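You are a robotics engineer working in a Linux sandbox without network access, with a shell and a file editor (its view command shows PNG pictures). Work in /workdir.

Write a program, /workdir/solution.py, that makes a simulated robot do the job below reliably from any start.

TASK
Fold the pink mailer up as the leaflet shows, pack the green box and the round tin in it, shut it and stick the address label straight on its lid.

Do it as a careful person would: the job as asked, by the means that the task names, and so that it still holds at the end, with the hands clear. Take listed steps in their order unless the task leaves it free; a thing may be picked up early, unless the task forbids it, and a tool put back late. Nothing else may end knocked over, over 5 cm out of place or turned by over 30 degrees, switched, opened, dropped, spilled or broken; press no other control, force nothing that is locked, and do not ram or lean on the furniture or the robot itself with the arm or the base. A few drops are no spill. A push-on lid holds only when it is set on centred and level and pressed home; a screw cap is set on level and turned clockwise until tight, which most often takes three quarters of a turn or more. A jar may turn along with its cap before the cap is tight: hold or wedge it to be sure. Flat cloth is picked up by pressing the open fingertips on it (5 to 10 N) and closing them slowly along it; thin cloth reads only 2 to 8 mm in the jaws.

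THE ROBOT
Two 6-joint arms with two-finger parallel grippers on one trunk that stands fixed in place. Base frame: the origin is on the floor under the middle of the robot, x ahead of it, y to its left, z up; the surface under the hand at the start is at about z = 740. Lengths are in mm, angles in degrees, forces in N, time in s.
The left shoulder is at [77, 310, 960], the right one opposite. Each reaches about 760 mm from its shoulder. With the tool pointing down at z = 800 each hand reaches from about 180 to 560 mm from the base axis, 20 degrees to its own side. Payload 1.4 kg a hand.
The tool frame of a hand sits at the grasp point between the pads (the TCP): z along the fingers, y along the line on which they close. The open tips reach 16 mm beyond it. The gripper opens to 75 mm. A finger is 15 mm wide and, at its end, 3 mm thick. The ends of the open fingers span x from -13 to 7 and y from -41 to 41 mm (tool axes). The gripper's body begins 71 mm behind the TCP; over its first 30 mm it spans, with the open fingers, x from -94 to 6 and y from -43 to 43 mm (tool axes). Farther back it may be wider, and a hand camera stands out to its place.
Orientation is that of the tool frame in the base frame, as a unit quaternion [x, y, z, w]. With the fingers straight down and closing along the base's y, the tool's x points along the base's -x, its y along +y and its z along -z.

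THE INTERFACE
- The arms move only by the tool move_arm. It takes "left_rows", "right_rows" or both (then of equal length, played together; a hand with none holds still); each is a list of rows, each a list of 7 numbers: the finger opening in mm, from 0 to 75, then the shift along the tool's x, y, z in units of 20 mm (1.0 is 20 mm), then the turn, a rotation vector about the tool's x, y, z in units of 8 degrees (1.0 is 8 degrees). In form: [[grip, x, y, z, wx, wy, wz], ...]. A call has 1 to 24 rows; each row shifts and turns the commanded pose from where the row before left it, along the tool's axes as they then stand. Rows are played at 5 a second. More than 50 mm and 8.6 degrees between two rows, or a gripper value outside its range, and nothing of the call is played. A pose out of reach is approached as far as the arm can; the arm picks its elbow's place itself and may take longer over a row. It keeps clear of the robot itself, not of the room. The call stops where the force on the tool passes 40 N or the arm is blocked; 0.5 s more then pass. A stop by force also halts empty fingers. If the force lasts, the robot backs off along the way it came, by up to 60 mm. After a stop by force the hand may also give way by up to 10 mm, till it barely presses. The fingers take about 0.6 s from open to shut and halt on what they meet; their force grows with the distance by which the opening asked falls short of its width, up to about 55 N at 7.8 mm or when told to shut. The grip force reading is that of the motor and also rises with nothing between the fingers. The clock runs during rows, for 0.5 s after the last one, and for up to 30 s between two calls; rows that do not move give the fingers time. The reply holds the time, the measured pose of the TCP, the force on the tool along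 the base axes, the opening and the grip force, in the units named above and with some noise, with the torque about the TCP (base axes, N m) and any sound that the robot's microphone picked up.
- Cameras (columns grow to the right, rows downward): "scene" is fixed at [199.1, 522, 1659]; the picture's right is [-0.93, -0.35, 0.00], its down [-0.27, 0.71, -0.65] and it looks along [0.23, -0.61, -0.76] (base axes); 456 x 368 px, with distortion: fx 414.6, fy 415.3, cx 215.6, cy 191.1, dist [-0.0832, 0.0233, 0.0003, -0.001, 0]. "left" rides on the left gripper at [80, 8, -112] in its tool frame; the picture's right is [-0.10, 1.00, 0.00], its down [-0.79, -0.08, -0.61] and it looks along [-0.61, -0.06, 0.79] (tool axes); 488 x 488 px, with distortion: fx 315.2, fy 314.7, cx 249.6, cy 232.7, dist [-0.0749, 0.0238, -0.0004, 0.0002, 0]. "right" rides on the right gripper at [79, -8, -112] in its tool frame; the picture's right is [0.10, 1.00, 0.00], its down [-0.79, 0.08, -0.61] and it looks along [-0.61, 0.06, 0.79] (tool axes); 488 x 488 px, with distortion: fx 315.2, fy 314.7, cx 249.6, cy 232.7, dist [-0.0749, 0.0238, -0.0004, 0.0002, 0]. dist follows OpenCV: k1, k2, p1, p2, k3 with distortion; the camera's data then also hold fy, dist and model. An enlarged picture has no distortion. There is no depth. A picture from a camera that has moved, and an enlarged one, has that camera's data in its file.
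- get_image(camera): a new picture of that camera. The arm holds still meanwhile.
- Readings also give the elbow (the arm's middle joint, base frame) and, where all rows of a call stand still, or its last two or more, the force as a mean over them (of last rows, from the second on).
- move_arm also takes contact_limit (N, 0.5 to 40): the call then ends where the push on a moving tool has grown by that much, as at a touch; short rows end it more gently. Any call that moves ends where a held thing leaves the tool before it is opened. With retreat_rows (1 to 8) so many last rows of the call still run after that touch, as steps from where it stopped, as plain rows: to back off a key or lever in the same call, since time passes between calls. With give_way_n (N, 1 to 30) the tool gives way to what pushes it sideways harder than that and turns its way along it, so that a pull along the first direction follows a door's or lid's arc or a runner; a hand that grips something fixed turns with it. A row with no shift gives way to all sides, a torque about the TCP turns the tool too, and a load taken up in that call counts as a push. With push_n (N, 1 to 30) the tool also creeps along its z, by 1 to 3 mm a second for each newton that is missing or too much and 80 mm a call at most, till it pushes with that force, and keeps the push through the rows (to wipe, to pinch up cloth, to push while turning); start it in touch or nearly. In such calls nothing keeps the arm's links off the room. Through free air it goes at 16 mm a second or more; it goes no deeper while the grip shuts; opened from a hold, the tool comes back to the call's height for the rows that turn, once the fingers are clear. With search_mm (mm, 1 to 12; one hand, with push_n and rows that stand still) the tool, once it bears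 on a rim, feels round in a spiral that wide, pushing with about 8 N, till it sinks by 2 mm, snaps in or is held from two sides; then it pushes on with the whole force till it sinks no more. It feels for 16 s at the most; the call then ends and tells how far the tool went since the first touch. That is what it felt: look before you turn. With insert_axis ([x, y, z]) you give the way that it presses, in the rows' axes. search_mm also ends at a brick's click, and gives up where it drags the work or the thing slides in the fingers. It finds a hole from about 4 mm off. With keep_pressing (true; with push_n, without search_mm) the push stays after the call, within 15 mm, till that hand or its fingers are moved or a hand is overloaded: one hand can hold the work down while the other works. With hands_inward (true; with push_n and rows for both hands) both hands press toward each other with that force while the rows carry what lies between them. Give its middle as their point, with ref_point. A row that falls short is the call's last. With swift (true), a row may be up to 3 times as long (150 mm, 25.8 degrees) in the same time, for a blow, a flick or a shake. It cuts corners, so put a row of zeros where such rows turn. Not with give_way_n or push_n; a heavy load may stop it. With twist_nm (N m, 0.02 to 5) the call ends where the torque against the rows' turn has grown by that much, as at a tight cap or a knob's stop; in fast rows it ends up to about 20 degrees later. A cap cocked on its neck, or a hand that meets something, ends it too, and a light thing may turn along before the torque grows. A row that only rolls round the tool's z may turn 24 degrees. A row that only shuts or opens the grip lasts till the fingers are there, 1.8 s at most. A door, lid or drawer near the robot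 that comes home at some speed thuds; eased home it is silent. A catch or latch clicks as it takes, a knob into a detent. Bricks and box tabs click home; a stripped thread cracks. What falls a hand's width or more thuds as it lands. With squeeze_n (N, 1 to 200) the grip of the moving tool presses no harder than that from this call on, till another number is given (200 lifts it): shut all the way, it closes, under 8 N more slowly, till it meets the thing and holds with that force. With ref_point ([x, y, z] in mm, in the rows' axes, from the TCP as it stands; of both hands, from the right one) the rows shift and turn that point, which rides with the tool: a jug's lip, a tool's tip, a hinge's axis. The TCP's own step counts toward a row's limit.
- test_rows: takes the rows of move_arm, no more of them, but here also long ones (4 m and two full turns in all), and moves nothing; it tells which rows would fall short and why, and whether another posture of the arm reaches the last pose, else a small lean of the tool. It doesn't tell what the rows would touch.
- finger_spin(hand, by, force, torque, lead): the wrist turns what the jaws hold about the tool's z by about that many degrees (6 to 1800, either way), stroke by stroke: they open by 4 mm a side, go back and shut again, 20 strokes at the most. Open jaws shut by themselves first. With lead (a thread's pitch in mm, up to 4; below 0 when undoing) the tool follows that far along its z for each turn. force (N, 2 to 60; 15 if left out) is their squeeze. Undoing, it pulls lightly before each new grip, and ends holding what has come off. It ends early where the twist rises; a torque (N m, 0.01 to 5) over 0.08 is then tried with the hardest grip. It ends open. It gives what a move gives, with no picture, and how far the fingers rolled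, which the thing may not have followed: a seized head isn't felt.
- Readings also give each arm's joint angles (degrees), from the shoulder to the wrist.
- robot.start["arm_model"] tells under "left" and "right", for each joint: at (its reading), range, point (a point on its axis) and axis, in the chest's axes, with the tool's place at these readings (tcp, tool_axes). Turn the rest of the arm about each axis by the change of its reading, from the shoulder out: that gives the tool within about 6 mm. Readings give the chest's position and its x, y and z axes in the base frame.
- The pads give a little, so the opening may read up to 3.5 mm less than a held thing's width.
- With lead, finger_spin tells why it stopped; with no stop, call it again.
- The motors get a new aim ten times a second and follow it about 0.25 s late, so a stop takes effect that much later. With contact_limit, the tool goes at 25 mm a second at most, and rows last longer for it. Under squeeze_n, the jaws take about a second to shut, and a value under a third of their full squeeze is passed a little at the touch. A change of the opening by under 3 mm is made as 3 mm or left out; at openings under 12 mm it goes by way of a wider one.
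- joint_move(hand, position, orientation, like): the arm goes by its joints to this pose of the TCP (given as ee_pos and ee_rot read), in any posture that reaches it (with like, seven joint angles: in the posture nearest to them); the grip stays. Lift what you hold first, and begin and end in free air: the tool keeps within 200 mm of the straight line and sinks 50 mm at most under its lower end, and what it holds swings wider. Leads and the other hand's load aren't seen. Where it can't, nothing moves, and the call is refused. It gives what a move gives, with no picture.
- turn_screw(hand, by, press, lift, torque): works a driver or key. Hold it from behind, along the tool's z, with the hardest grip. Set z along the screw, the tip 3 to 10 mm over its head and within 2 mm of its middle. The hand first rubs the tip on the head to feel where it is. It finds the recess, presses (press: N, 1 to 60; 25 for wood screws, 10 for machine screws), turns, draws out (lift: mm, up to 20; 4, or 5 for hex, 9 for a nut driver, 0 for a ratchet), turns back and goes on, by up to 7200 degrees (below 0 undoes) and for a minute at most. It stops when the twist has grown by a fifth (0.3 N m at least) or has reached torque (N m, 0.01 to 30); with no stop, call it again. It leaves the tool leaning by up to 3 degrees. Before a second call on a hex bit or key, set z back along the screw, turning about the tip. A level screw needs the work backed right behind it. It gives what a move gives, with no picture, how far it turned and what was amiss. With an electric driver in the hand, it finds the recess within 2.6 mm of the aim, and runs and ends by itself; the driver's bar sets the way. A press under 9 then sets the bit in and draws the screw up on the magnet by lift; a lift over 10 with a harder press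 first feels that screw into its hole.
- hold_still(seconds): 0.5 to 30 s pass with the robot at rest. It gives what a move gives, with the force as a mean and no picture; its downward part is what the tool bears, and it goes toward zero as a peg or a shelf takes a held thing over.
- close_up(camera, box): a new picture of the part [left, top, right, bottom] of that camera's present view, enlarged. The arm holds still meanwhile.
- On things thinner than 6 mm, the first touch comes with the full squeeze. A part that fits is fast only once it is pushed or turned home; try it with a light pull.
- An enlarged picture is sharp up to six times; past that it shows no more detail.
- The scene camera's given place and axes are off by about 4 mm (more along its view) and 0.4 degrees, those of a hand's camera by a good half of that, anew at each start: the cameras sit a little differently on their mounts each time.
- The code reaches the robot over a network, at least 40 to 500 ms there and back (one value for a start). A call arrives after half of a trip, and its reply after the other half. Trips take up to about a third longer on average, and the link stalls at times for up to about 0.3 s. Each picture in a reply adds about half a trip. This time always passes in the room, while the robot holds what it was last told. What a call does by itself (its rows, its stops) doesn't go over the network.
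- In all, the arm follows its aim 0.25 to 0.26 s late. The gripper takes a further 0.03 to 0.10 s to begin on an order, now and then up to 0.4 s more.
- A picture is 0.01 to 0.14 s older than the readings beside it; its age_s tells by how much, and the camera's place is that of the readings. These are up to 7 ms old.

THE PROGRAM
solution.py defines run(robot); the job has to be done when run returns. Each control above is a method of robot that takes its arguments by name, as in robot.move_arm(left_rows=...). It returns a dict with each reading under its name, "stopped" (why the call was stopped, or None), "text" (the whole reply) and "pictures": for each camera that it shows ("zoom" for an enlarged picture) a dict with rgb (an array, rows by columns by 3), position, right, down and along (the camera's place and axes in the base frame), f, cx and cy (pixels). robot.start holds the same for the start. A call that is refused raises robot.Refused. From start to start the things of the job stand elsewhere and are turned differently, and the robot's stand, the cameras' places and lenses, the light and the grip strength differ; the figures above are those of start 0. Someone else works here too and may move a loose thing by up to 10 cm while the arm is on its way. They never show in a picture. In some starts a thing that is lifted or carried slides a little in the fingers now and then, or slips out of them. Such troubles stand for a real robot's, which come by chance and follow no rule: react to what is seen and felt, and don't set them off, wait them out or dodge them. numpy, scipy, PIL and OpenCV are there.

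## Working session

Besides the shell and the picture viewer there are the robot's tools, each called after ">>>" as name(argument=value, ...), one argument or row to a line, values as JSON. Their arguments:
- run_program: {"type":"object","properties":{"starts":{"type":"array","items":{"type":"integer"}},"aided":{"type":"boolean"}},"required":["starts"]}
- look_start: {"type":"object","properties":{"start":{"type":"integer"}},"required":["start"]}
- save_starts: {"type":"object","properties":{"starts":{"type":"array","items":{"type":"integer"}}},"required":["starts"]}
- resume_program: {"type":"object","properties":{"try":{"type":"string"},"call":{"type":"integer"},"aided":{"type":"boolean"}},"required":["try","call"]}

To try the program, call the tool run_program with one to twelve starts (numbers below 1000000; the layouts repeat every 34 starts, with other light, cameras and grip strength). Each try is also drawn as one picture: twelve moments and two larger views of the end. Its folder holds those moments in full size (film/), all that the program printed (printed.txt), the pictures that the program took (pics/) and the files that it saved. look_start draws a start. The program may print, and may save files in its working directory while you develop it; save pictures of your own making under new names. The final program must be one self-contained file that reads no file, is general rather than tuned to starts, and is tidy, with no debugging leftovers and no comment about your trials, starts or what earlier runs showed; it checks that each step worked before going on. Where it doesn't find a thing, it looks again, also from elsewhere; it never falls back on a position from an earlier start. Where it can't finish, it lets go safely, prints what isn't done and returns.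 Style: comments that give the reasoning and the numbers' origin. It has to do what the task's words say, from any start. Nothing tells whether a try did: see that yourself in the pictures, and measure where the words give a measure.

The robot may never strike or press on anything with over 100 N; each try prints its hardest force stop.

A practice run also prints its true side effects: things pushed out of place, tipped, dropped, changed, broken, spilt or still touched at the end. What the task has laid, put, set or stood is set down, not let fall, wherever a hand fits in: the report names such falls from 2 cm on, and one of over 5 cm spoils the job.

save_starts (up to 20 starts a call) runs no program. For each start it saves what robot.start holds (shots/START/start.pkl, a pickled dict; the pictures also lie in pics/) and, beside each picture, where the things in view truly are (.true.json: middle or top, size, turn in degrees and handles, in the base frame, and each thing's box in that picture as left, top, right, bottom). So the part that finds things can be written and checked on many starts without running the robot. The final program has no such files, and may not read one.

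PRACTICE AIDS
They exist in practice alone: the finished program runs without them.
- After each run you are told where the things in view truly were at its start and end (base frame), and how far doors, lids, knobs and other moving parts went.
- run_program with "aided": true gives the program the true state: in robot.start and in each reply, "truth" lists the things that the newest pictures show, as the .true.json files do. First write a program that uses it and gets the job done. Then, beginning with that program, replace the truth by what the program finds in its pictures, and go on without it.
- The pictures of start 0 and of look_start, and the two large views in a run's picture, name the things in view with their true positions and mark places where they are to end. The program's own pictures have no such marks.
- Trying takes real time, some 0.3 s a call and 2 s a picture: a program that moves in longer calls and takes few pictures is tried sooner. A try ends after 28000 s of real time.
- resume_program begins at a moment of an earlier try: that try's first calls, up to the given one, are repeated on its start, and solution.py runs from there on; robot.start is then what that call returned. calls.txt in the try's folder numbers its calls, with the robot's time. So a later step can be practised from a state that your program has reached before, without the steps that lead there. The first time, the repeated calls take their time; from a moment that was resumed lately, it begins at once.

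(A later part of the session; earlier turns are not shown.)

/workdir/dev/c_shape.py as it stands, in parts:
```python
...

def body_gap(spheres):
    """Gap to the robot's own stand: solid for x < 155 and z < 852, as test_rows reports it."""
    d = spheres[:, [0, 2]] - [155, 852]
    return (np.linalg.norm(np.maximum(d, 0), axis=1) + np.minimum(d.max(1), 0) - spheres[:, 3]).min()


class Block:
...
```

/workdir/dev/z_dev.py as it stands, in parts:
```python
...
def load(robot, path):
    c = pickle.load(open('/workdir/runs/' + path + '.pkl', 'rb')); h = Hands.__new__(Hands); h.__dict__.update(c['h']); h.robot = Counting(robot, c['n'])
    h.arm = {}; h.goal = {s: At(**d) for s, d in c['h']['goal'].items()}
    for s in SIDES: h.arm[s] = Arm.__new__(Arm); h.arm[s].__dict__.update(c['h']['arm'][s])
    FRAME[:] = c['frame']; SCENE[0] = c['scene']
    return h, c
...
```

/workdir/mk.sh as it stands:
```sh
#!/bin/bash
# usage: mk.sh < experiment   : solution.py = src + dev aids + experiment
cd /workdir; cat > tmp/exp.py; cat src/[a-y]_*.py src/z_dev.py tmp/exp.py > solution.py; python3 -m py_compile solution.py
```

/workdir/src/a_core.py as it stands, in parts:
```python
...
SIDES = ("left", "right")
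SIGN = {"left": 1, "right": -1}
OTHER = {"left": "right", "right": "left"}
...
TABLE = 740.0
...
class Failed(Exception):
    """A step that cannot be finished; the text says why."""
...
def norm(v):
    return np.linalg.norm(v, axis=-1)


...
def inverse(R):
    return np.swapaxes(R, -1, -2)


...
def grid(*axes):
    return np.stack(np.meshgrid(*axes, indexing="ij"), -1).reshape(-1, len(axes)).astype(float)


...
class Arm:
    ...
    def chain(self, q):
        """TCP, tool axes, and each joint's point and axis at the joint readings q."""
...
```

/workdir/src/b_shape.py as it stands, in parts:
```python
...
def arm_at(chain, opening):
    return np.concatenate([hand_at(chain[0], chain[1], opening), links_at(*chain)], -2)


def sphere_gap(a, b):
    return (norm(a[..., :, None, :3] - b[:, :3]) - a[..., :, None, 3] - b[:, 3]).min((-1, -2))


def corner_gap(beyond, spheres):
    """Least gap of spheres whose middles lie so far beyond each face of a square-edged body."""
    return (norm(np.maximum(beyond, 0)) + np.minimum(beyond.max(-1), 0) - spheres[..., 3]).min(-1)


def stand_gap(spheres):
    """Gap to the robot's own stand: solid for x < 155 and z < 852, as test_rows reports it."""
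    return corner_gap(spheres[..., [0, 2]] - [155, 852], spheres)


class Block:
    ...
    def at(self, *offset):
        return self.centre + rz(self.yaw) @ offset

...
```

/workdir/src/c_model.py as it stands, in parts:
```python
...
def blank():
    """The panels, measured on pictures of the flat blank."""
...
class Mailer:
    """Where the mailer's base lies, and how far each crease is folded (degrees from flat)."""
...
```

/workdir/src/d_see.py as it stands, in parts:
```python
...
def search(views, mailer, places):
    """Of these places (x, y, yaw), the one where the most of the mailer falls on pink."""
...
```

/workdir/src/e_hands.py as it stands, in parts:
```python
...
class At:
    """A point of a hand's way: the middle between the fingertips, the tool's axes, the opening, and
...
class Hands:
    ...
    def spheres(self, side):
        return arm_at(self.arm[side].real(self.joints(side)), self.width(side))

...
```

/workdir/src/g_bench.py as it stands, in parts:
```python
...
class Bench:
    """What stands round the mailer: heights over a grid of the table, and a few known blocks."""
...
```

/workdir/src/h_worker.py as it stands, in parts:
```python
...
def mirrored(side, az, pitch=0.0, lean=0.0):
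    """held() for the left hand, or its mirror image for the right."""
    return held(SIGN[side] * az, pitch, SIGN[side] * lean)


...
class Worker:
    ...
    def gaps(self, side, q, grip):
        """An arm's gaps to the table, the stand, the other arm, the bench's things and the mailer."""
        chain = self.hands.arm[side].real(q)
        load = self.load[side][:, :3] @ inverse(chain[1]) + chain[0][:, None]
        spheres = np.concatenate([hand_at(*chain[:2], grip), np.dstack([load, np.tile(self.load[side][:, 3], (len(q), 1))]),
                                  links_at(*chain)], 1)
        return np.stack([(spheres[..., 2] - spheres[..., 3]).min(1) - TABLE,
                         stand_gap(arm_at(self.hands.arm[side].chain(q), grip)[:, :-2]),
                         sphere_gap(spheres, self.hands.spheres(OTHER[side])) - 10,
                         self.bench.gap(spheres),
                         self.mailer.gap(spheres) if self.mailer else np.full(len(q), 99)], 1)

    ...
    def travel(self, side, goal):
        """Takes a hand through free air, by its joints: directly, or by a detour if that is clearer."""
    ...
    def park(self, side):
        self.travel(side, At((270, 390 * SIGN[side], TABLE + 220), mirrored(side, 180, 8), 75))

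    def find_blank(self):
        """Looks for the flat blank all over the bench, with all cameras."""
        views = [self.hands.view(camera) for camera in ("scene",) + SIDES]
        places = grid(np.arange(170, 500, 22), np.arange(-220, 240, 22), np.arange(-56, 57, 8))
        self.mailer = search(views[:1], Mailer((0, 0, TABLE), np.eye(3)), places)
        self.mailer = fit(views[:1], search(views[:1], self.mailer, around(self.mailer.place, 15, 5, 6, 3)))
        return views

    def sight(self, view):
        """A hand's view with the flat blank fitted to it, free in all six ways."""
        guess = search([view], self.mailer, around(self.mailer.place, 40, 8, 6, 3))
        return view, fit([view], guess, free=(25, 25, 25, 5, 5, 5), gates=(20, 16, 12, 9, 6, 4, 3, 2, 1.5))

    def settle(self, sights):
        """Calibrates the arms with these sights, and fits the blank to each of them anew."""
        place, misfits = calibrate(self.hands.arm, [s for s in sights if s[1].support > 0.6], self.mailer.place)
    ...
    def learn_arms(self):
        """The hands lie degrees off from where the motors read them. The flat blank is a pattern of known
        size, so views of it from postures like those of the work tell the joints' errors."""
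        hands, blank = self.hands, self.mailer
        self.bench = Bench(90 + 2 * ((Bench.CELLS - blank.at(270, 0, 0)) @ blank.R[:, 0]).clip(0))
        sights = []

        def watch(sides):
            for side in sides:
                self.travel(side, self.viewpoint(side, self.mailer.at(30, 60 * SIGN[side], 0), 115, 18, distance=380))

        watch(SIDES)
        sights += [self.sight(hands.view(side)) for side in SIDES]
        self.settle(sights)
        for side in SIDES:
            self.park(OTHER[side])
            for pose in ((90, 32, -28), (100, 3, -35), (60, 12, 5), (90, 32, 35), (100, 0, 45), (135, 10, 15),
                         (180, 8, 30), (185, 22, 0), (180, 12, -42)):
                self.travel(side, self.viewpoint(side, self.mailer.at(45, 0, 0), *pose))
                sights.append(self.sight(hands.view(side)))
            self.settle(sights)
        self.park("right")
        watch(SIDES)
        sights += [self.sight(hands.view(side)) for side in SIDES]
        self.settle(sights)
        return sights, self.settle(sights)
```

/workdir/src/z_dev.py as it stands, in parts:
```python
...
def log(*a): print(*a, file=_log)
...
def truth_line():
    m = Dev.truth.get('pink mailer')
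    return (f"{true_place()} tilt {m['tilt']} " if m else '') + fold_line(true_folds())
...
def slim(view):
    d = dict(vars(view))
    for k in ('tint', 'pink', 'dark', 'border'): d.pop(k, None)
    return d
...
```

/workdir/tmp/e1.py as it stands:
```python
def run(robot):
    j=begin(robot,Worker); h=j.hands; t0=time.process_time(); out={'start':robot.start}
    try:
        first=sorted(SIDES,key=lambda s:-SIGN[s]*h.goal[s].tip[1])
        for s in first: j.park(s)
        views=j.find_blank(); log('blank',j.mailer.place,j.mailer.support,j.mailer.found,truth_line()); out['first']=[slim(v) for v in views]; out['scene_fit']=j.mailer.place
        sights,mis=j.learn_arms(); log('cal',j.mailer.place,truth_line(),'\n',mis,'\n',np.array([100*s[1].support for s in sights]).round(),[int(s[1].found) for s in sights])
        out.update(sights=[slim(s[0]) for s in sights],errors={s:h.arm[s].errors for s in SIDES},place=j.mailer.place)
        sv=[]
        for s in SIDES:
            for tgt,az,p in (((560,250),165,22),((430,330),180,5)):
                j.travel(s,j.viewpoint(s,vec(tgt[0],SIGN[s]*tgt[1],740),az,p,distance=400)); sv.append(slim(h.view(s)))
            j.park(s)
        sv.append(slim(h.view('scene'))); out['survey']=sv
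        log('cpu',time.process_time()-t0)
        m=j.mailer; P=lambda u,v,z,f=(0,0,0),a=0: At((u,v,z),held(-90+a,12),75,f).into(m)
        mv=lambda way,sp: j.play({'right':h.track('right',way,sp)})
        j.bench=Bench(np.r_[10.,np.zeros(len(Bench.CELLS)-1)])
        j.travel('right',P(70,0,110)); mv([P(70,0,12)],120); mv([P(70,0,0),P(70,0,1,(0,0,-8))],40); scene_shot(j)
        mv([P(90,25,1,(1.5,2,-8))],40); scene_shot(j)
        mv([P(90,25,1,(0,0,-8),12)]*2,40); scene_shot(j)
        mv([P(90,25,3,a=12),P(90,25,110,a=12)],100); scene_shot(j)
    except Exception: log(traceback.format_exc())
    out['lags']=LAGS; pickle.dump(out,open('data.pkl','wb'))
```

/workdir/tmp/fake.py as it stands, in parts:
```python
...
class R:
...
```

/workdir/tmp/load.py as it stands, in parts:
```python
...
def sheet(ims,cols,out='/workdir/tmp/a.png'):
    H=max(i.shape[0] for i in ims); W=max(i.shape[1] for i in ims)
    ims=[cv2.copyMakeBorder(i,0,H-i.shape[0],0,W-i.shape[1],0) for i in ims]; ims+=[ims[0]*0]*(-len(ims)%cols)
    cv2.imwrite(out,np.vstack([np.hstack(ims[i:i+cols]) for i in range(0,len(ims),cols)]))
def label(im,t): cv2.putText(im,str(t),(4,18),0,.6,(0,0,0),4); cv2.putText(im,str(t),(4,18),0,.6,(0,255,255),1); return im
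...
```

```bash
cd /workdir; cat dev/b_move.py | sed -n 1,140p; ls runs | tail -5; ls runs/076_start37 runs/076_start37/pics | head -60; cat runs/076_start37/log.txt | cut -c1-250
```

```text
# Joint stiffness (N m per radian), from the joints' lag under a measured push.
STIFFNESS = vec(80, 80, 80, 10, 10, 10)


def tip_of(p, R):
    return p + TIP * R[:, 2]


class At:
    """A point of a hand's way: the middle between the fingertips, the tool's axes, the opening
    and the force that the fingertips are to exert. Axes and opening stay if left out."""

    def __init__(self, tip, R=None, grip=None, push=(0, 0, 0), twist=(0, 0, 0)):
        self.tip, self.R, self.grip = np.array(tip, float), R, grip
        self.push, self.twist = np.array(push, float), np.array(twist, float)


class Hands:
    """Moves both hands in true (calibrated) coordinates."""

    def __init__(self, robot):
        self.robot = robot
        self.reply = robot.start
        self.arm = {s: Arm(robot.start, s) for s in SIDES}
        self.aim = {s: self.joints(s) for s in SIDES}  # the joint angles last commanded
        self.goal = {s: At(*self.pose(s), self.width(s)) for s in SIDES}  # what they stand for

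    def joints(self, side):
        return np.array(self.reply[side + "_joint angles"])[Arm.USED]

    def pose(self, side):
        p, R = self.arm[side].real(self.joints(side))[:2]
        return tip_of(p, R), R

    def force(self, side):
        return np.array(self.reply[side + "_contact_force"], float)

    def width(self, side):
        return float(self.reply[side + "_width"])

    def anchor(self, side):
        """Rows are steps from the last command, which is unknown at first and after a stop;
        a joint move to where the hand stands makes it known again."""
        q = self.joints(side)
        p, R = self.arm[side].chain(q)[:2]
        self.aim[side], self.goal[side] = q, At(*self.pose(side), self.goal[side].grip)
        try:
            self.reply = self.robot.joint_move(hand=side, position=p.tolist(),
                                               orientation=Rotation.from_matrix(R).as_quat().tolist(),
                                               like=np.insert(q, 2, 0.0).tolist())
        except self.robot.Refused:  # a stop has set the command to the measured pose anyway
            pass

    def track(self, side, way, speed):
        """One (command, joints at rest, way point) for each row along a list of At."""
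        arm, here, out = self.arm[side], self.goal[side], []
        q = self.aim[side]
        for goal in way:
            R = here.R if goal.R is None else goal.R
            grip = here.grip if goal.grip is None else goal.grip
            # A newton moves the command by up to 7 mm, so the push is ramped as well.
            steps = max(np.linalg.norm(goal.tip - here.tip) / (0.2 * speed), 1,
                        np.linalg.norm(turn_of(here.R.T @ R)) / 7, np.linalg.norm(goal.push - here.push) / 2.5)
            n = int(np.ceil(steps - 1e-3))
            for f in np.arange(1, n + 1) / n:
                at = At(*blend((here.tip, here.R), (goal.tip, R), f), here.grip + (grip - here.grip) * f,
                        here.push + (goal.push - here.push) * f, here.twist + (goal.twist - here.twist) * f)
                q, margin = arm.solve(at.tip - TIP * at.R[:, 2], at.R, q)
                if margin < 0.5:
                    raise Failed(f"the {side} arm cannot reach {np.round(at.tip)} ({np.round(q)})")
                P, A = arm.real(q)[2:]
                lead = np.degrees((cross(A, at.tip - P) @ at.push + A @ at.twist) / 1000 / STIFFNESS)
                out.append((q + lead, q, at))
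            here = at
        return out

    def play(self, tracks, **options):
        """Plays the tracks of one or both hands together. Returns why it was stopped, or None."""
        length = max(len(t) for t in tracks.values())
        tracks = {s: t + [t[-1]] * (length - len(t)) for s, t in tracks.items()}
        for first in range(0, length, 24):
            rows = {}
            for side, track in tracks.items():
                p0, R0 = self.arm[side].chain(self.aim[side])[:2]
                rows[side + "_rows"] = []
                for aim, _, at in track[first:first + 24]:
                    p, R = self.arm[side].chain(aim)[:2]
                    rows[side + "_rows"].append([float(at.grip), *(R0.T @ (p - p0) / 20), *(turn_of(R0.T @ R) / 8)])
                    p0, R0 = p, R
                self.aim[side], self.goal[side] = aim, at
            # Swift rows may be longer, which a push's ramp on top of a full step needs.
            swift = any(np.linalg.norm(r[1:4]) > 2.45 or np.linalg.norm(r[4:]) > 1.06 for t in rows.values() for r in t)
            self.reply = self.robot.move_arm(**rows, **options, **({"swift": True} if swift else {}))
            self.trace(tracks)
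            why = self.reply["stopped"] or ("out of reach" if "out of reach" in self.reply["text"] else None)
            if why:
                for side in SIDES:  # a stop resets the commands of both hands
                    self.anchor(side)
                return why
        return None

    def move(self, speed=120, options=None, **ways):
        return self.play({s: self.track(s, w, speed) for s, w in ways.items()}, **(options or {}))

    def trace(self, sides):
        pass
075_start60
075_start61
075_start65
076_start37
076_start53
runs/076_start37:
calls.txt
data.pkl
film
film.png
log.txt
pics
printed.txt
solution.py

runs/076_start37/pics:
000_left.json
000_left.png
000_right.json
000_right.png
000_scene.json
000_scene.png
006_scene.json
006_scene.png
007_left.json
007_left.png
008_right.json
008_right.png
012_left.json
012_left.png
013_right.json
013_right.png
#3 3.8 park/travel L3 at [267.4 390.3 959.1] d [-2.6  0.3 -0.9] r [0.2 0.4 0.1] F [1.5 1.2 1.5] 
#4 6.2 park/travel R7 at [ 266.4 -394.2  958.9] d [-3.6 -4.2 -1.1] r [-0.2  0.8 -0.1] F [3.4 0.  1.1] 
blank [260.6 -51.5  41.1] 0.25 12 [308. -16. -21.] tilt 0 
#8 11.0 watch/travel L7 at [ 70.6 192.6 183.1] d [ 2.  -1.3 -0.6] r [-0.  -0.1  0.1] F [ 1.1 -2.  -1. ] 
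#9 13.0 watch/travel R5 at [ -99.1 -116.5  184.1] d [-1.6 -0.   0.4] r [-0.2  0.4 -0.3] F [ 3.1 -3.4  2.3] 
Traceback (most recent call last):
  File "solution.py", line 913, in run
    sights,mis=j.learn_arms(); log('cal',j.mailer.place,truth_line(),'\n',mis,'\n',np.array([100*s[1].support for s in sights]).round(),[int(s[1].found) for s in sights])
               ~~~~~~~~~~~~^^
  File "solution.py", line 830, in learn_arms
    self.settle(sights)
    ~~~~~~~~~~~^^^^^^^^
  File "solution.py", line 808, in settle
    place, misfits = calibrate(self.hands.arm, [s for s in sights if s[1].support > 0.6], self.mailer.place)
                     ~~~~~~~~~^^^^^^^^^^^^^^^^^^^^^^^^^^^^^^^^^^^^^^^^^^^^^^^^^^^^^^^^^^^^^^^^^^^^^^^^^^^^^^
  File "solution.py", line 672, in calibrate
    joints, *mounts = (np.array(part) for part in zip(*[(view.joints, *view.mount) for view, _ in sights]))
    ^^^^^^^^^^^^^^^
ValueError: not enough values to unpack (expected at least 1, got 0)
```

View /workdir/start0/pics/000_scene.png

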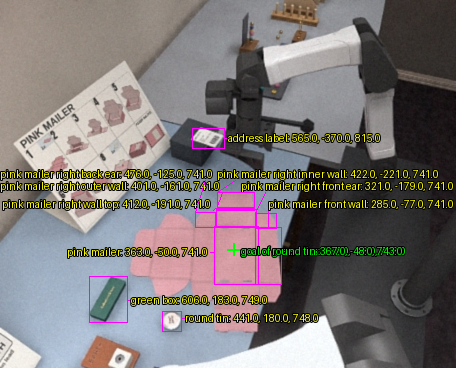

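```bash
cd /workdir; cat > tmp/t.py <<'E'
exec(open('tmp/load.py').read())
ims=[]
for d in sorted(glob.glob('runs/07[56]_start*')):
    j=json.load(open(d+'/pics/000_scene.json')); print(d,np.round(j['position']),np.round(j['along'],2),round(j['f']))
    ims.append(label(cv2.imread(d+'/pics/000_scene.png'),d[5:]))
sheet([cv2.resize(i,(342,276),interpolation=cv2.INTER_AREA) for i in ims],5)
for n in range(0,34,3):
    j=json.load(open(f'shots/{n}/pics/000_scene.json')); print(n,np.round(j['position']),np.round(j['along'],2),round(j['f']))
E
python3 tmp/t.py
```

```text
runs/075_start34 [ 339.  564. 1660.] [ 0.08 -0.64 -0.76] 410
runs/075_start35 [ 112.  552. 1482.] [ 0.41 -0.53 -0.74] 479
runs/075_start37 [  -56. -1138.  1951.] [ 0.29  0.71 -0.63] 479
runs/075_start41 [ 133.  -23. 1766.] [ 0.19  0.07 -0.98] 410
runs/075_start43 [ 176.  712. 1397.] [ 0.26 -0.7  -0.66] 477
runs/075_start47 [  70.  414. 1660.] [ 0.34 -0.45 -0.83] 330
runs/075_start51 [  75. -854. 1701.] [ 0.3   0.71 -0.64] 479
runs/075_start53 [ 151.  782. 1337.] [ 0.15 -0.8  -0.59] 412
runs/075_start56 [  96. -635. 1329.] [ 0.27  0.78 -0.56] 395
runs/075_start60 [ 242. -655. 1350.] [ 0.28  0.81 -0.52] 411
runs/075_start61 [  55. -110. 1698.] [ 0.41  0.15 -0.9 ] 479
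runs/075_start65 [ 188. -776. 1116.] [ 0.17  0.95 -0.26] 391
runs/076_start37 [  -56. -1138.  1951.] [ 0.29  0.71 -0.63] 479
runs/076_start53 [ 151.  782. 1337.] [ 0.15 -0.8  -0.59] 412
0 [ 199.  522. 1659.] [ 0.23 -0.61 -0.76] 415
3 [ 217.  119. 1829.] [ 0.23 -0.1  -0.97] 385
6 [  89.  967. 1640.] [ 0.34 -0.73 -0.59] 479
9 [ 157. -630. 1322.] [ 0.2   0.83 -0.52] 420
12 [-230. -682. 2169.] [ 0.42  0.49 -0.77] 479
15 [ 105.  744. 1380.] [ 0.28 -0.7  -0.66] 433
18 [ -32.  923. 1549.] [ 0.44 -0.69 -0.58] 479
21 [ 172. -598. 1542.] [ 0.21  0.67 -0.71] 382
24 [ 145. -230. 1755.] [ 0.28  0.35 -0.9 ] 397
27 [ 133.  -85. 1723.] [ 0.26  0.11 -0.96] 362
30 [  68.  641. 1334.] [ 0.34 -0.75 -0.57] 402
33 [ 103. 1014. 1610.] [ 0.28 -0.72 -0.63] 479
```

View /workdir/tmp/a.png

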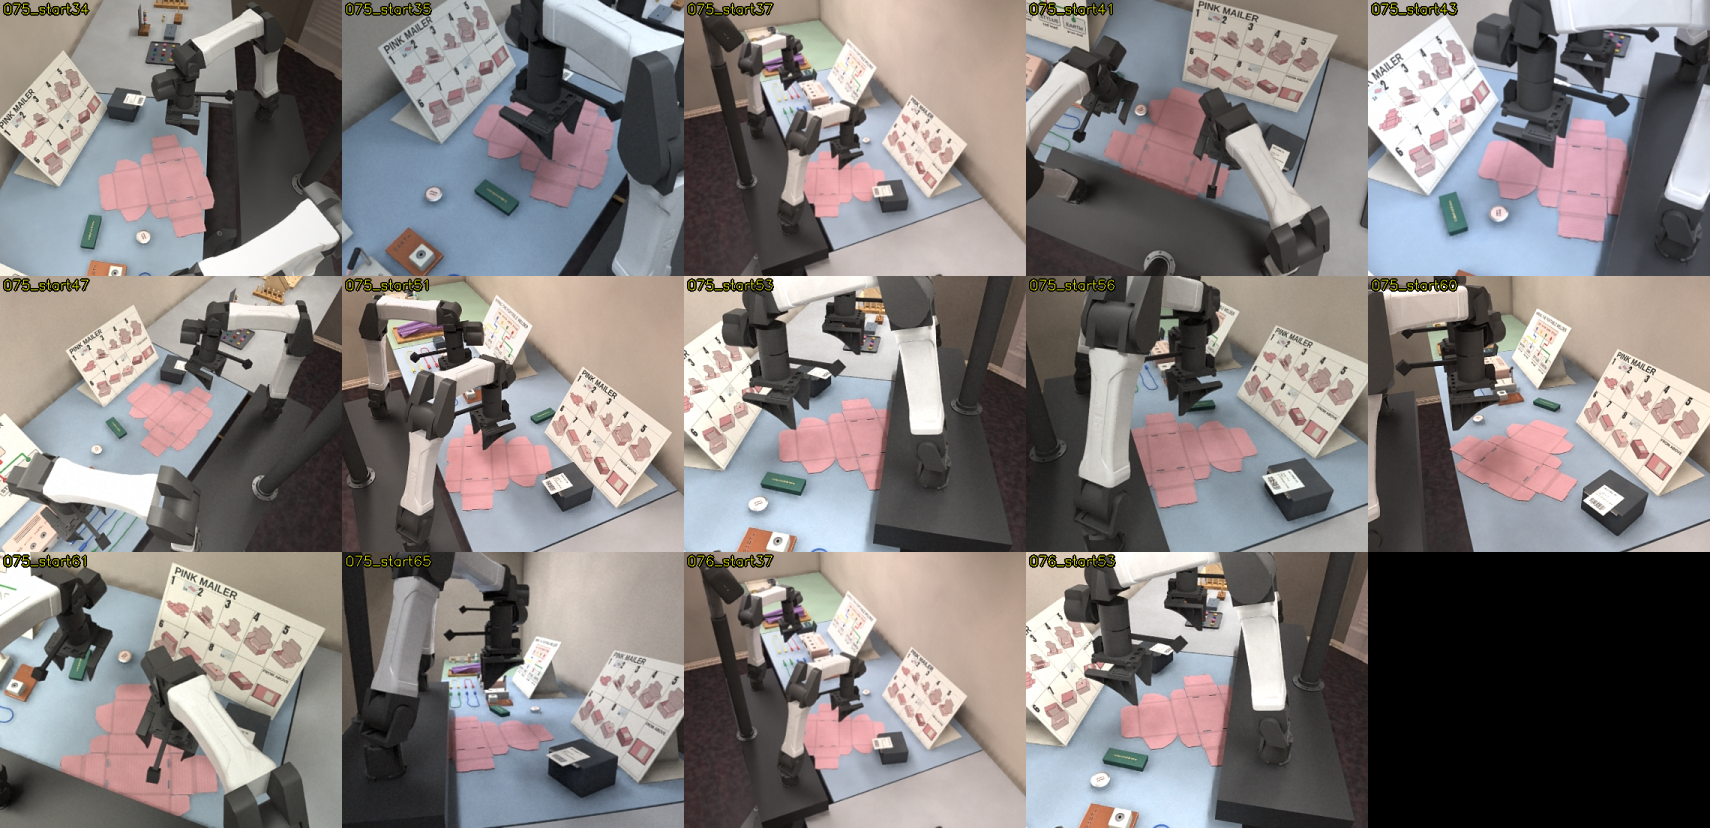

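```bash
cd /workdir; python3 - <<'E'
import re
s=open('src/b_shape.py').read()
s=s.replace('''    return (norm(a[..., :, None, :3] - b[:, :3]) - a[..., :, None, 3] - b[:, 3]).min((-1, -2))
''','''    squares = (a[..., :3] ** 2).sum(-1)[..., None] + (b[..., :3] ** 2).sum(-1)[..., None, :] - 2 * a[..., :3] @ inverse(b[..., :3])
    return (np.sqrt(squares.clip(0)) - a[..., :, None, 3] - b[..., None, :, 3]).min((-1, -2))
''')
s=s.replace('''def stand_gap(spheres):
    """Gap to the robot's own stand: solid for x < 155 and z < 852, as test_rows reports it."""
    return corner_gap(spheres[..., [0, 2]] - [155, 852], spheres)
''','''def body_gap(spheres):
    """An arm's gap to where the robot refuses to go, as test_rows reports it: the stand, solid for
    x < 150 and z < 847 plus a margin, and 10 mm round the arm's own shoulder."""
    return np.minimum(corner_gap(spheres[..., :-2, [0, 2]] - [155, 852], spheres[..., :-2, :]),
                      sphere_gap(spheres[..., :-14, :], spheres[..., -3:, :]) - 10)
''')
open('src/b_shape.py','w').write(s)
s=open('src/h_worker.py').read()
s=s.replace("stand_gap(arm_at(self.hands.arm[side].chain(q), grip)[:, :-2]),","body_gap(arm_at(self.hands.arm[side].chain(q), grip)),")
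a=s.index("    def find_blank"); b=s.index("    def sight(")
s=s[:a]+'''    def find_blank(self):
        """Looks for the flat blank all over the bench with both hands' cameras, if need be from
        several places. Gives the sights that show it."""
        places = grid(np.arange(170, 500, 22), np.arange(-220, 240, 22), np.arange(-56, 57, 8))
        for x, y, az in ((300, 210, 105), (240, 230, 135), (370, 230, 95), (300, 330, 95)):
            for side in sorted(SIDES, key=lambda side: SIGN[side] * self.hands.goal[side].tip[1]):
                self.travel(side, At((x, SIGN[side] * y, TABLE + 230), mirrored(side, az, 10), 75))
            views = [self.hands.view(side) for side in SIDES]
            for view in views:
                self.mailer = search([view], Mailer((0, 0, TABLE), np.eye(3)), places)
                if self.sight(view)[1].support > 0.7:
                    return [self.sight(view) for view in views]
        raise Failed("the flat mailer is nowhere to be seen")

'''+s[b:]
s=s.replace('''        hands, blank = self.hands, self.mailer
        self.bench = Bench(90 + 2 * ((Bench.CELLS - blank.at(270, 0, 0)) @ blank.R[:, 0]).clip(0))
        sights = []
''','''        hands, sights = self.hands, self.find_blank()
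        self.settle(sights)
        self.bench = Bench(90 + 2 * ((Bench.CELLS - self.mailer.at(270, 0, 0)) @ self.mailer.R[:, 0]).clip(0))
''')
s=s.replace('''        watch(SIDES)
        sights += [self.sight(hands.view(side)) for side in SIDES]
        self.settle(sights)
        for side in SIDES:
            self.park(OTHER''','''        for side in SIDES:
            self.park(OTHER''')
open('src/h_worker.py','w').write(s)
s=open('tmp/e1.py').read()
s=s.replace('''        first=sorted(SIDES,key=lambda s:-SIGN[s]*h.goal[s].tip[1])
        for s in first: j.park(s)
        views=j.find_blank(); log('blank',j.mailer.place,j.mailer.support,j.mailer.found,truth_line()); out['first']=[slim(v) for v in views]; out['scene_fit']=j.mailer.place
''','')
open('tmp/e1.py','w').write(s)
E
./mk.sh < tmp/e1.py; for n in 3 19; do python3 tmp/fake.py $n | cut -c1-150 | tail -42; done
```

```text
#10 11.2 learn_arms/travel L4 at [ -9.   77.2 165.3] d [-0. -0.  0.] r [-0. -0. -0.] F [-0.   0.3  1. ] 
#12 13.6 learn_arms/travel L6 at [ 45.7  96.9 164.5] d [-0.  0.  0.] r [-0. -0. -0.] F [-0.   0.3  1. ] 
#14 15.8 learn_arms/travel L5 at [-51.7  91.3 136.9] d [-0. -0.  0.] r [ 0. -0. -0.] F [-0.   0.3  1. ] 
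#16 18.2 learn_arms/travel L6 at [-134.4  -14.3  161.1] d [-0.  0. -0.] r [0. 0. 0.] F [-0.   0.3  1. ] 
#18 20.0 learn_arms/travel L3 at [-54.9  -3.3 162.6] d [-0. -0. -0.] r [ 0. -0. -0.] F [-0.   0.3  1. ] 
#20 22.0 learn_arms/travel L4 at [-35.3 -53.3 131.6] d [-0. -0. -0.] r [-0. -0.  0.] F [-0.   0.3  1. ] 
#22 23.8 learn_arms/travel L3 at [-65.5 -54.  145.9] d [-0. -0. -0.] r [ 0.  0. -0.] F [-0.   0.3  1. ] 
#24 26.2 learn_arms/travel L6 at [-122.1   83.5  153.2] d [0. 0. 0.] r [-0. -0.  0.] F [-0.   0.3  1. ] 
#26 28.8 park/travel L7 at [-180.   365.2  220. ] d [-0. -0.  0.] r [-0. -0.  0.] F [-0.   0.3  1. ] 
#27 31.0 learn_arms/travel R7 at [131.4 -95.2 141.1] d [0. 0. 0.] r [ 0. -0. -0.] F [-0.5 -0.5 -0.2] 
#29 32.8 learn_arms/travel R3 at [ 76.8 -35.1 132.1] d [-0.  0.  0.] r [ 0. -0. -0.] F [-0.5 -0.5 -0.2] 
#31 35.0 learn_arms/travel R5 at [110.5 -71.4 164.5] d [-0. -0. -0.] r [-0.  0.  0.] F [-0.5 -0.5 -0.2] 
#33 37.2 learn_arms/travel R5 at [  34.6 -132.6  136.9] d [ 0. -0.  0.] r [-0. -0. -0.] F [-0.5 -0.5 -0.2] 
#35 40.2 learn_arms/travel R9 at [ -97.6 -109.8  161.1] d [-0. -0. -0.] r [-0.  0. -0.] F [-0.5 -0.5 -0.2] 
#37 42.0 learn_arms/travel R3 at [-31.3 -64.6 162.6] d [-0. -0. -0.] r [-0. -0.  0.] F [-0.5 -0.5 -0.2] 
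#39 43.8 learn_arms/travel R3 at [-21.8  -0.3 123.4] d [-0. -0. -0.] r [-0. -0.  0.] F [-0.5 -0.5 -0.2] 
#41 45.8 learn_arms/travel R4 at [-73.2 -34.1 145.9] d [-0. -0. -0.] r [-0. -0.  0.] F [-0.5 -0.5 -0.2] 
#43 47.8 learn_arms/travel R4 at [  -4.5 -103.5  152.5] d [-0. -0. -0.] r [-0.  0.  0.] F [-0.5 -0.5 -0.2] 
#45 50.4 park/travel R7 at [  99.2 -363.7  220. ] d [-0.  0. -0.] r [0. 0. 0.] F [-0.5 -0.5 -0.2] 
#46 52.4 watch/travel L6 at [-70.2 156.9 183.7] d [-0.  0.  0.] r [0. 0. 0.] F [-0.   0.3  1. ] 
#47 54.2 watch/travel R5 at [  20.2 -199.1  183.7] d [ 0. -0. -0.] r [-0. -0. -0.] F [-0.5 -0.5 -0.2] 
cal [307.6 -14.9 -21. ]  
 [1.  0.8 0.5 0.7 0.4 0.7 0.6 0.3 0.5 0.4 0.4 0.5 0.6 0.3 0.6 0.6 0.4 0.5 0.5 0.7 0.4 0.5] 
 [100.  99.  99. 100. 100. 100.  99. 100. 100. 100.  99. 100. 100. 100.  99. 100.  99. 100. 100.  99. 100. 100.] [203, 244, 192, 186, 194, 188, 178, 1
#50 56.6 travel L4 at [-24.6 320.4 187.3] d [-0. -0. -0.] r [-0.  0.  0.] F [-0.   0.3  1. ] 
#52 58.4 travel L3 at [-106.6  328.5  227.8] d [ 0. -0.  0.] r [-0. -0.  0.] F [-0.   0.3  1. ] 
#54 60.0 park/travel L2 at [-180.1  364.6  220. ] d [ 0. -0.  0.] r [-0. -0.  0.] F [-0.   0.3  1. ] 
#55 61.6 travel R4 at [ 185.3 -226.9  187.3] d [-0. -0. -0.] r [-0.  0. -0.] F [-0.5 -0.5 -0.2] 
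#57 63.4 travel R3 at [ 129.8 -287.7  227.8] d [-0.  0. -0.] r [ 0.  0. -0.] F [-0.5 -0.5 -0.2] 
#59 65.0 park/travel R2 at [  99.2 -363.7  220. ] d [-0.  0. -0.] r [ 0.  0. -0.] F [-0.5 -0.5 -0.2] 
cpu 8.226128425999999
#61 68.0 travel R9 at [ 70.  -0. 110.] d [ 0. -0. -0.] r [-0. -0. -0.] F [-0.5 -0.5 -0.2] 
#62 69.8  R5 at [70. -0. 12.] d [ 0. -0.  0.] r [-0. -0. -0.] F [-0.5 -0.5 -0.2] 
#63 71.8  R6 at [ 60.3 -16.8 -17.7] d [ -9.7 -16.8 -18.7] r [-3.3  1.9  0. ] F [-0.5 -0.5 -0.2] 
#64   >>  
#65 74.0  R5 at [ 93.   26.9 -15.3] d [  3.    1.9 -16.3] r [ 0.5 -0.6  0.2] F [-0.5 -0.5 -0.2] 
#66   >>  
#67 75.8  R3 at [ 79.7   7.8 -20.7] d [-10.3 -17.2 -21.7] r [-3.4  2.1  0. ] F [-0.5 -0.5 -0.2] 
#68   >>  
#69 79.0  R10 at [ 90.  25. 110.] d [ 0. -0. -0.] r [-0. -0. -0.] F [-0.5 -0.5 -0.2] 
#70   >>  

#10 10.6 learn_arms/travel L3 at [ 90.4 101.  145.8] d [ 0. -0.  0.] r [-0.  0.  0.] F [-0.1 -0.3  0.3] 
#12 12.6 learn_arms/travel L4 at [111.8  70.2 164.5] d [0. 0. 0.] r [-0. -0.  0.] F [-0.1 -0.3  0.3] 
#14 14.6 learn_arms/travel L4 at [ 83.2 113.9 136.9] d [0. 0. 0.] r [-0. -0.  0.] F [-0.1 -0.3  0.3] 
#16 18.2 learn_arms/travel L12 at [-95.7 112.3 161.1] d [-0. -0. -0.] r [0. 0. 0.] F [-0.1 -0.3  0.3] 
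#18 20.2 learn_arms/travel L4 at [-30.2  65.9 162.6] d [-0.  0. -0.] r [ 0. -0. -0.] F [-0.1 -0.3  0.3] 
#20 22.2 learn_arms/travel L4 at [-18.3 -21.5 123.4] d [-0.  0. -0.] r [ 0. -0. -0.] F [-0.1 -0.3  0.3] 
#22 24.2 learn_arms/travel L4 at [-72.6  36.2 145.9] d [-0.  0. -0.] r [ 0. -0. -0.] F [-0.1 -0.3  0.3] 
#24 26.4 learn_arms/travel L5 at [ -2.7 104.3 152.5] d [ 0. -0.  0.] r [-0.  0.  0.] F [-0.1 -0.3  0.3] 
#26 29.8 park/travel L11 at [174.5 305.3 220. ] d [-0. -0. -0.] r [-0.  0.  0.] F [-0.1 -0.3  0.3] 
#27 32.0 learn_arms/travel R7 at [  40.2 -201.6  133. ] d [0. 0. 0.] r [ 0. -0. -0.] F [-0.2 -0.   0.9] 
#29 34.0 learn_arms/travel R4 at [   7.5 -104.2  145.8] d [0. 0. 0.] r [ 0. -0. -0.] F [-0.2 -0.   0.9] 
#31 36.0 learn_arms/travel R4 at [ 44.2 -96.9 164.5] d [-0.  0.  0.] r [-0. -0.  0.] F [-0.2 -0.   0.9] 
#33 38.0 learn_arms/travel R4 at [ -79.4 -118.1  170.1] d [-0.  0. -0.] r [-0.  0.  0.] F [-0.2 -0.   0.9] 
#35 40.4 learn_arms/travel R6 at [-134.2   17.   161.1] d [-0. -0. -0.] r [-0.  0. -0.] F [-0.2 -0.   0.9] 
#37 42.2 learn_arms/travel R3 at [-54.9   4.8 162.6] d [-0.  0. -0.] r [-0.  0.  0.] F [-0.2 -0.   0.9] 
#39 44.2 learn_arms/travel R4 at [ 11.9  35.8 131.6] d [ 0.  0. -0.] r [-0. -0. -0.] F [-0.2 -0.   0.9] 
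#41 46.0 learn_arms/travel R3 at [-64.7  55.7 145.9] d [-0.  0. -0.] r [-0.  0. -0.] F [-0.2 -0.   0.9] 
#43 48.0 learn_arms/travel R4 at [-61.8 -41.9 152.5] d [-0.  0. -0.] r [-0. -0.  0.] F [-0.2 -0.   0.9] 
#45 51.0 park/travel R9 at [-118.  -418.1  220. ] d [-0.  0.  0.] r [ 0. -0. -0.] F [-0.2 -0.   0.9] 
#46 52.6 watch/travel L4 at [ 69.1 180.5 183.7] d [-0.  0.  0.] r [ 0. -0.  0.] F [-0.1 -0.3  0.3] 
#47 54.8 watch/travel R7 at [ -71.9 -155.1  183.7] d [ 0. -0.  0.] r [ 0. -0. -0.] F [-0.2 -0.   0.9] 
cal [222.8  42.   22. ]  
 [0.6 0.7 0.4 0.3 0.4 0.5 0.5 0.4 0.7 0.6 0.5 0.7 0.8 0.5 0.7 0.6 0.2 0.6 0.5 0.3 0.3 0.7] 
 [100.  99. 100.  99. 100.  99. 100.  99. 100.  99.  99.  97.  99.  99. 100. 100. 100.  99.  99.  99. 100.  99.] [227, 230, 189, 165, 203, 183, 223, 1
#50 57.2 travel L4 at [223.2 192.7 228.8] d [0. 0. 0.] r [ 0. -0.  0.] F [-0.1 -0.3  0.3] 
#52 58.8 travel L2 at [203.4 228.5 227.8] d [-0. -0. -0.] r [-0.  0.  0.] F [-0.1 -0.3  0.3] 
#54 60.4 park/travel L2 at [174.2 305.  220. ] d [-0.  0. -0.] r [0. 0. 0.] F [-0.1 -0.3  0.3] 
#55 62.4 travel R6 at [  38.2 -376.8  187.3] d [-0. -0.  0.] r [-0.  0. -0.] F [-0.2 -0.   0.9] 
#57 64.2 travel R3 at [ -43.9 -383.4  227.8] d [-0.  0.  0.] r [ 0.  0. -0.] F [-0.2 -0.   0.9] 
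#59 65.8 park/travel R2 at [-118.1 -418.2  220. ] d [-0.  0.  0.] r [ 0. -0. -0.] F [-0.2 -0.   0.9] 
cpu 8.542509356999998
#61 69.2 travel R11 at [ 70.  -0. 110.] d [ 0. -0.  0.] r [-0. -0. -0.] F [-0.2 -0.   0.9] 
#62 71.0  R5 at [70. -0. 12.] d [ 0. -0.  0.] r [-0. -0. -0.] F [-0.2 -0.   0.9] 
#63 73.0  R6 at [ 54.  -11.2 -20.1] d [-16.  -11.2 -21.1] r [-2.2  3.2  0. ] F [-0.2 -0.   0.9] 
#64   >>  
#65 75.2  R5 at [ 89.   30.  -18.1] d [ -1.    5.  -19.1] r [1.  0.1 0.7] F [-0.2 -0.   0.9] 
#66   >>  
#67 77.0  R3 at [ 73.9  13.3 -23.2] d [-16.1 -11.7 -24.2] r [-2.3  3.3  0. ] F [-0.2 -0.   0.9] 
#68   >>  
#69 80.2  R10 at [ 90.  25. 110.] d [ 0. -0.  0.] r [-0. -0. -0.] F [-0.2 -0.   0.9] 
#70   >>  
```

>>> run_program(
  starts=[37,53,65],
  aided=true,
)

```text
start 37: the program ran to its end; ended at 104 s after 70 calls; force stops 0; side effects: none; picture: runs/077_start37/film.png
truly, at the start (base frame, mm): pink mailer middle [308.0, -16.0, 741.0], turned -111.0 degrees; green box middle [514.0, 249.0, 749.0], turned 96.0 degrees; pink mailer inside top [312.0, -17.0, 743.0], turned -111.0 degrees; round tin middle [596.0, 181.0, 748.0], turned -141.0 degrees; address label middle [482.0, -227.0, 815.0], turned -105.0 degrees; pink mailer right back ear middle [345.0, -146.0, 741.0], turned to 0.0 degrees (shut 90.0, open 0.0); pink mailer right outer wall middle [266.0, -125.0, 742.0], turned to 0.0 degrees (shut 90.0, open 0.0); pink mailer right wall top middle [254.0, -155.0, 742.0], turned to 0.0 degrees (shut 90.0, open 0.0); pink mailer right inner wall middle [243.0, -185.0, 742.0], turned to 0.0 degrees (shut 90.0, open 0.0); pink mailer back wall middle [386.0, -46.0, 741.0], turned to -0.0 degrees (shut 90.0, open 0.0);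 pink mailer right lid wing middle [427.0, -167.0, 741.0], turned to 0.0 degrees (shut 90.0, open 0.0); pink mailer right front ear middle [193.0, -87.0, 741.0], turned to -0.0 degrees (shut 90.0, open 0.0); pink mailer lid middle [462.0, -75.0, 741.0], turned to -0.0 degrees (shut 90.0, open 0.0); green lead middle [285.0, 478.0, 743.0]; pink mailer front wall middle [231.0, 14.0, 741.0], turned to 0.0 degrees (shut 90.0, open 0.0); blue lead middle [365.0, 478.0, 743.0]
truly, at the end (base frame, mm): pink mailer middle [328.0, -6.0, 742.0], turned -110.0 degrees; green box middle [514.0, 249.0, 749.0], turned 96.0 degrees; pink mailer inside top [332.0, -8.0, 743.0], turned -110.0 degrees; round tin middle [596.0, 181.0, 748.0], turned -141.0 degrees; address label middle [482.0, -227.0, 815.0], turned -105.0 degrees; pink mailer back wall middle [406.0, -35.0, 742.0], turned to -0.0 degrees (shut 90.0, open 0.0); pink mailer lid middle [483.0, -63.0, 742.0], turned to 0.1 degrees (shut 90.0, open 0.0); pink mailer left back ear middle [443.0, 67.0, 742.0], turned to 0.2 degrees (shut 90.0, open 0.0); pink mailer right back ear middle [367.0, -136.0, 742.0], turned to 0.2 degrees (shut 90.0, open 0.0); pink mailer left lid wing middle [517.0, 29.0, 742.0], turned to 0.2 degrees (shut 90.0, open 0.0); pink mailer right lid wing middle [449.0, -156.0, 742.0], turned to 0.2 degrees (shut 90.0, open 0.0); pink mailer left outer wall middle [369.0, 104.0, 742.0], turned to 0.0 degrees (shut 90.0, open 0.0); pink mailer right outer wall middle [288.0, -117.0, 742.0], turned to -0.0 degrees (shut 90.0, open 0.0); pink mailer front wall middle [251.0, 22.0, 742.0], turned to 0.0 degrees (shut 90.0, open 0.0); pink mailer left wall top middle [380.0, 134.0, 742.0], turned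 to 0.1 degrees (shut 90.0, open 0.0); pink mailer tuck flap middle [556.0, -90.0, 742.0], turned to -0.0 degrees (shut 90.0, open 0.0)
truly, parts that move: pink mailer right back ear turns from 90 (shut) to 0 (open) degrees: 0 at the start, 0 to 0.2 on the way, 0.2 at the end; pink mailer right outer wall turns from 90 (shut) to 0 (open) degrees: 0 at the start, 0 to 0 on the way, -0 at the end; pink mailer right wall top turns from 90 (shut) to 0 (open) degrees: 0 at the start, 0 to 0 on the way, 0 at the end; pink mailer right inner wall turns from 90 (shut) to 0 (open) degrees: 0 at the start, 0 to 0 on the way, 0 at the end; pink mailer back wall turns from 90 (shut) to 0 (open) degrees: -0 at the start, -0 to -0 on the way, -0 at the end; pink mailer right lid wing turns from 90 (shut) to 0 (open) degrees: 0 at the start, 0 to 0.2 on the way, 0.2 at the end; pink mailer right front ear turns from 90 (shut) to 0 (open) degrees: -0 at the start, -0 to -0 on the way, -0 at the end; pink mailer lid turns from 90 (shut) to 0 (open) degrees: -0 at the start, -0 to 0.1 on the way, 0.1 at the end

start 53: the program ran to its end; ended at 47 s after 37 calls; force stops 0; side effects: none; picture: runs/077_start53/film.png
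truly, at the start (base frame, mm): pink mailer middle [223.0, 42.0, 741.0], turned -68.0 degrees; green box middle [405.0, 283.0, 749.0], turned 177.0 degrees; pink mailer inside top [227.0, 43.0, 743.0], turned -68.0 degrees; round tin middle [439.0, 360.0, 748.0], turned 42.0 degrees; address label middle [433.0, -193.0, 815.0], turned -108.0 degrees; pink mailer left lid wing middle [341.0, 194.0, 741.0], turned to 0.0 degrees (shut 90.0, open 0.0); pink mailer left back ear middle [259.0, 173.0, 741.0], turned to 0.0 degrees (shut 90.0, open 0.0); pink mailer right outer wall middle [267.0, -67.0, 741.0], turned to -0.0 degrees (shut 90.0, open 0.0); pink mailer right wall top middle [279.0, -97.0, 741.0], turned to 0.0 degrees (shut 90.0, open 0.0); pink mailer lid middle [376.0, 103.0, 741.0], turned to -0.0 degrees (shut 90.0, open 0.0); pink mailer tuck flap middle [449.0, 131.0, 741.0], turned to -0.0 degrees (shut 90.0, open 0.0); pink mailer right back ear middle [339.0, -29.0, 741.0], turned to 0.0 degrees (shut 90.0, open 0.0); pink mailer right inner wall middle [290.0, -127.0, 741.0], turned to 0.0 degrees (shut 90.0, open 0.0); pink mailer right front ear middle [187.0, -89.0, 741.0], turned to -0.0 degrees (shut 90.0, open 0.0); pink mailer back wall middle [301.0, 73.0, 741.0], turned to -0.0 degrees (shut 90.0, open 0.0); earth block middle [380.0, 458.0, 760.0], turned -90.0 degrees
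truly, at the end (base frame, mm): pink mailer middle [223.0, 42.0, 741.0], turned -68.0 degrees; green box middle [405.0, 283.0, 749.0], turned 177.0 degrees; pink mailer inside top [227.0, 43.0, 743.0], turned -68.0 degrees; round tin middle [439.0, 360.0, 748.0], turned 42.0 degrees; address label middle [433.0, -193.0, 815.0], turned -108.0 degrees; pink mailer front wall middle [147.0, 12.0, 741.0], turned to 0.0 degrees (shut 90.0, open 0.0); pink mailer right outer wall middle [267.0, -67.0, 741.0], turned to -0.0 degrees (shut 90.0, open 0.0); pink mailer left outer wall middle [180.0, 151.0, 741.0], turned to -0.0 degrees (shut 90.0, open 0.0); earth block middle [380.0, 458.0, 760.0], turned -90.0 degrees; pink mailer right wall top middle [279.0, -97.0, 741.0], turned to 0.0 degrees (shut 90.0, open 0.0); blue lead middle [265.0, 528.0, 743.0]; pink mailer left wall top middle [168.0, 181.0, 741.0], turned to 0.0 degrees (shut 90.0, open 0.0); pink mailer back wall middle [301.0, 73.0, 741.0], turned to -0.0 degrees (shut 90.0, open 0.0); green lead middle [185.0, 528.0, 743.0]; pink mailer right inner wall middle [290.0, -127.0, 741.0], turned to 0.0 degrees (shut 90.0, open 0.0); pink mailer left inner wall middle [157.0, 211.0, 741.0], turned to 0.0 degrees (shut 90.0, open 0.0)
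truly, parts that move: pink mailer left lid wing turns from 90 (shut) to 0 (open) degrees: 0 at the start, 0 to 0 on the way, 0 at the end; pink mailer left back ear turns from 90 (shut) to 0 (open) degrees: 0 at the start, 0 to 0 on the way, 0 at the end; pink mailer right outer wall turns from 90 (shut) to 0 (open) degrees: -0 at the start, -0 to -0 on the way, -0 at the end; pink mailer right wall top turns from 90 (shut) to 0 (open) degrees: 0 at the start, 0 to 0 on the way, 0 at the end; pink mailer lid turns from 90 (shut) to 0 (open) degrees: -0 at the start, -0 to -0 on the way, -0 at the end; pink mailer tuck flap turns from 90 (shut) to 0 (open) degrees: -0 at the start, -0 to -0 on the way, -0 at the end; pink mailer right back ear turns from 90 (shut) to 0 (open) degrees: 0 at the start, 0 to 0 on the way, 0 at the end; pink mailer right inner wall turns from 90 (shut) to 0 (open) degrees: 0 at the start, 0 to 0 on the way, 0 at the end

start 65: the program ran to its end; ended at 90 s after 70 calls; force stops 0; side effects: none; picture: runs/077_start65/film.png
truly, at the start (base frame, mm): pink mailer middle [222.0, 97.0, 741.0], turned -88.0 degrees; green box middle [359.0, 336.0, 749.0], turned 109.0 degrees; pink mailer inside top [226.0, 97.0, 743.0], turned -88.0 degrees; round tin middle [505.0, 323.0, 748.0], turned -96.0 degrees; address label middle [429.0, -215.0, 815.0], turned -70.0 degrees; pink mailer right outer wall middle [226.0, -20.0, 741.0], turned to -0.0 degrees (shut 90.0, open 0.0); pink mailer right back ear middle [307.0, -8.0, 741.0], turned to 0.0 degrees (shut 90.0, open 0.0); pink mailer right wall top middle [227.0, -52.0, 741.0], turned to 0.0 degrees (shut 90.0, open 0.0); pink mailer right inner wall middle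 [228.0, -84.0, 741.0], turned to 0.0 degrees (shut 90.0, open 0.0); pink mailer right front ear middle [144.0, -14.0, 741.0], turned to -0.0 degrees (shut 90.0, open 0.0); pink mailer back wall middle [305.0, 100.0, 741.0], turned to -0.0 degrees (shut 90.0, open 0.0); pink mailer right lid wing middle [390.0, 5.0, 741.0], turned to 0.0 degrees (shut 90.0, open 0.0); pink mailer front wall middle [139.0, 94.0, 741.0], turned to 0.0 degrees (shut 90.0, open 0.0); pink mailer lid middle [386.0, 103.0, 741.0], turned to -0.0 degrees (shut 90.0, open 0.0); pink mailer left back ear middle [299.0, 209.0, 741.0], turned to 0.0 degrees (shut 90.0, open 0.0); pink mailer left lid wing middle [383.0, 201.0, 741.0], turned to 0.0 degrees (shut 90.0, open 0.0)
truly, at the end (base frame, mm): pink mailer middle [236.0, 114.0, 742.0], turned -87.0 degrees; green box middle [359.0, 336.0, 749.0], turned 109.0 degrees; pink mailer inside top [240.0, 114.0, 743.0], turned -87.0 degrees; round tin middle [505.0, 323.0, 748.0], turned -96.0 degrees; address label middle [429.0, -215.0, 815.0], turned -70.0 degrees; pink mailer back wall middle [319.0, 118.0, 742.0], turned to -0.0 degrees (shut 90.0, open 0.0); pink mailer lid middle [400.0, 122.0, 742.0], turned to 0.1 degrees (shut 90.0, open 0.0); pink mailer left back ear middle [312.0, 226.0, 742.0], turned to 0.1 degrees (shut 90.0, open 0.0); pink mailer right back ear middle [323.0, 9.0, 742.0], turned to 0.2 degrees (shut 90.0, open 0.0); pink mailer left lid wing middle [396.0, 220.0, 742.0], turned to 0.1 degrees (shut 90.0, open 0.0); pink mailer right lid wing middle [406.0, 24.0, 742.0], turned to 0.2 degrees (shut 90.0, open 0.0); pink mailer left outer wall middle [230.0, 231.0, 742.0], turned to 0.0 degrees (shut 90.0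, open 0.0); pink mailer right outer wall middle [242.0, -4.0, 742.0], turned to 0.0 degrees (shut 90.0, open 0.0); pink mailer front wall middle [153.0, 110.0, 742.0], turned to 0.0 degrees (shut 90.0, open 0.0); pink mailer left wall top middle [229.0, 264.0, 742.0], turned to 0.0 degrees (shut 90.0, open 0.0); pink mailer tuck flap middle [478.0, 125.0, 742.0], turned to -0.0 degrees (shut 90.0, open 0.0)
truly, parts that move: pink mailer right outer wall turns from 90 (shut) to 0 (open) degrees: -0 at the start, -0 to 0.1 on the way, 0 at the end; pink mailer right back ear turns from 90 (shut) to 0 (open) degrees: 0 at the start, 0 to 0.2 on the way, 0.2 at the end; pink mailer right wall top turns from 90 (shut) to 0 (open) degrees: 0 at the start, 0 to 0 on the way, 0 at the end; pink mailer right inner wall turns from 90 (shut) to 0 (open) degrees: 0 at the start, 0 to 0 on the way, 0 at the end; pink mailer right front ear turns from 90 (shut) to 0 (open) degrees: -0 at the start, -0 to -0 on the way, -0 at the end; pink mailer back wall turns from 90 (shut) to 0 (open) degrees: -0 at the start, -0 to -0 on the way, -0 at the end; pink mailer right lid wing turns from 90 (shut) to 0 (open) degrees: 0 at the start, 0 to 0.2 on the way, 0.2 at the end; pink mailer front wall turns from 90 (shut) to 0 (open) degrees: 0 at the start, 0 to 0 on the way, 0 at the end
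```

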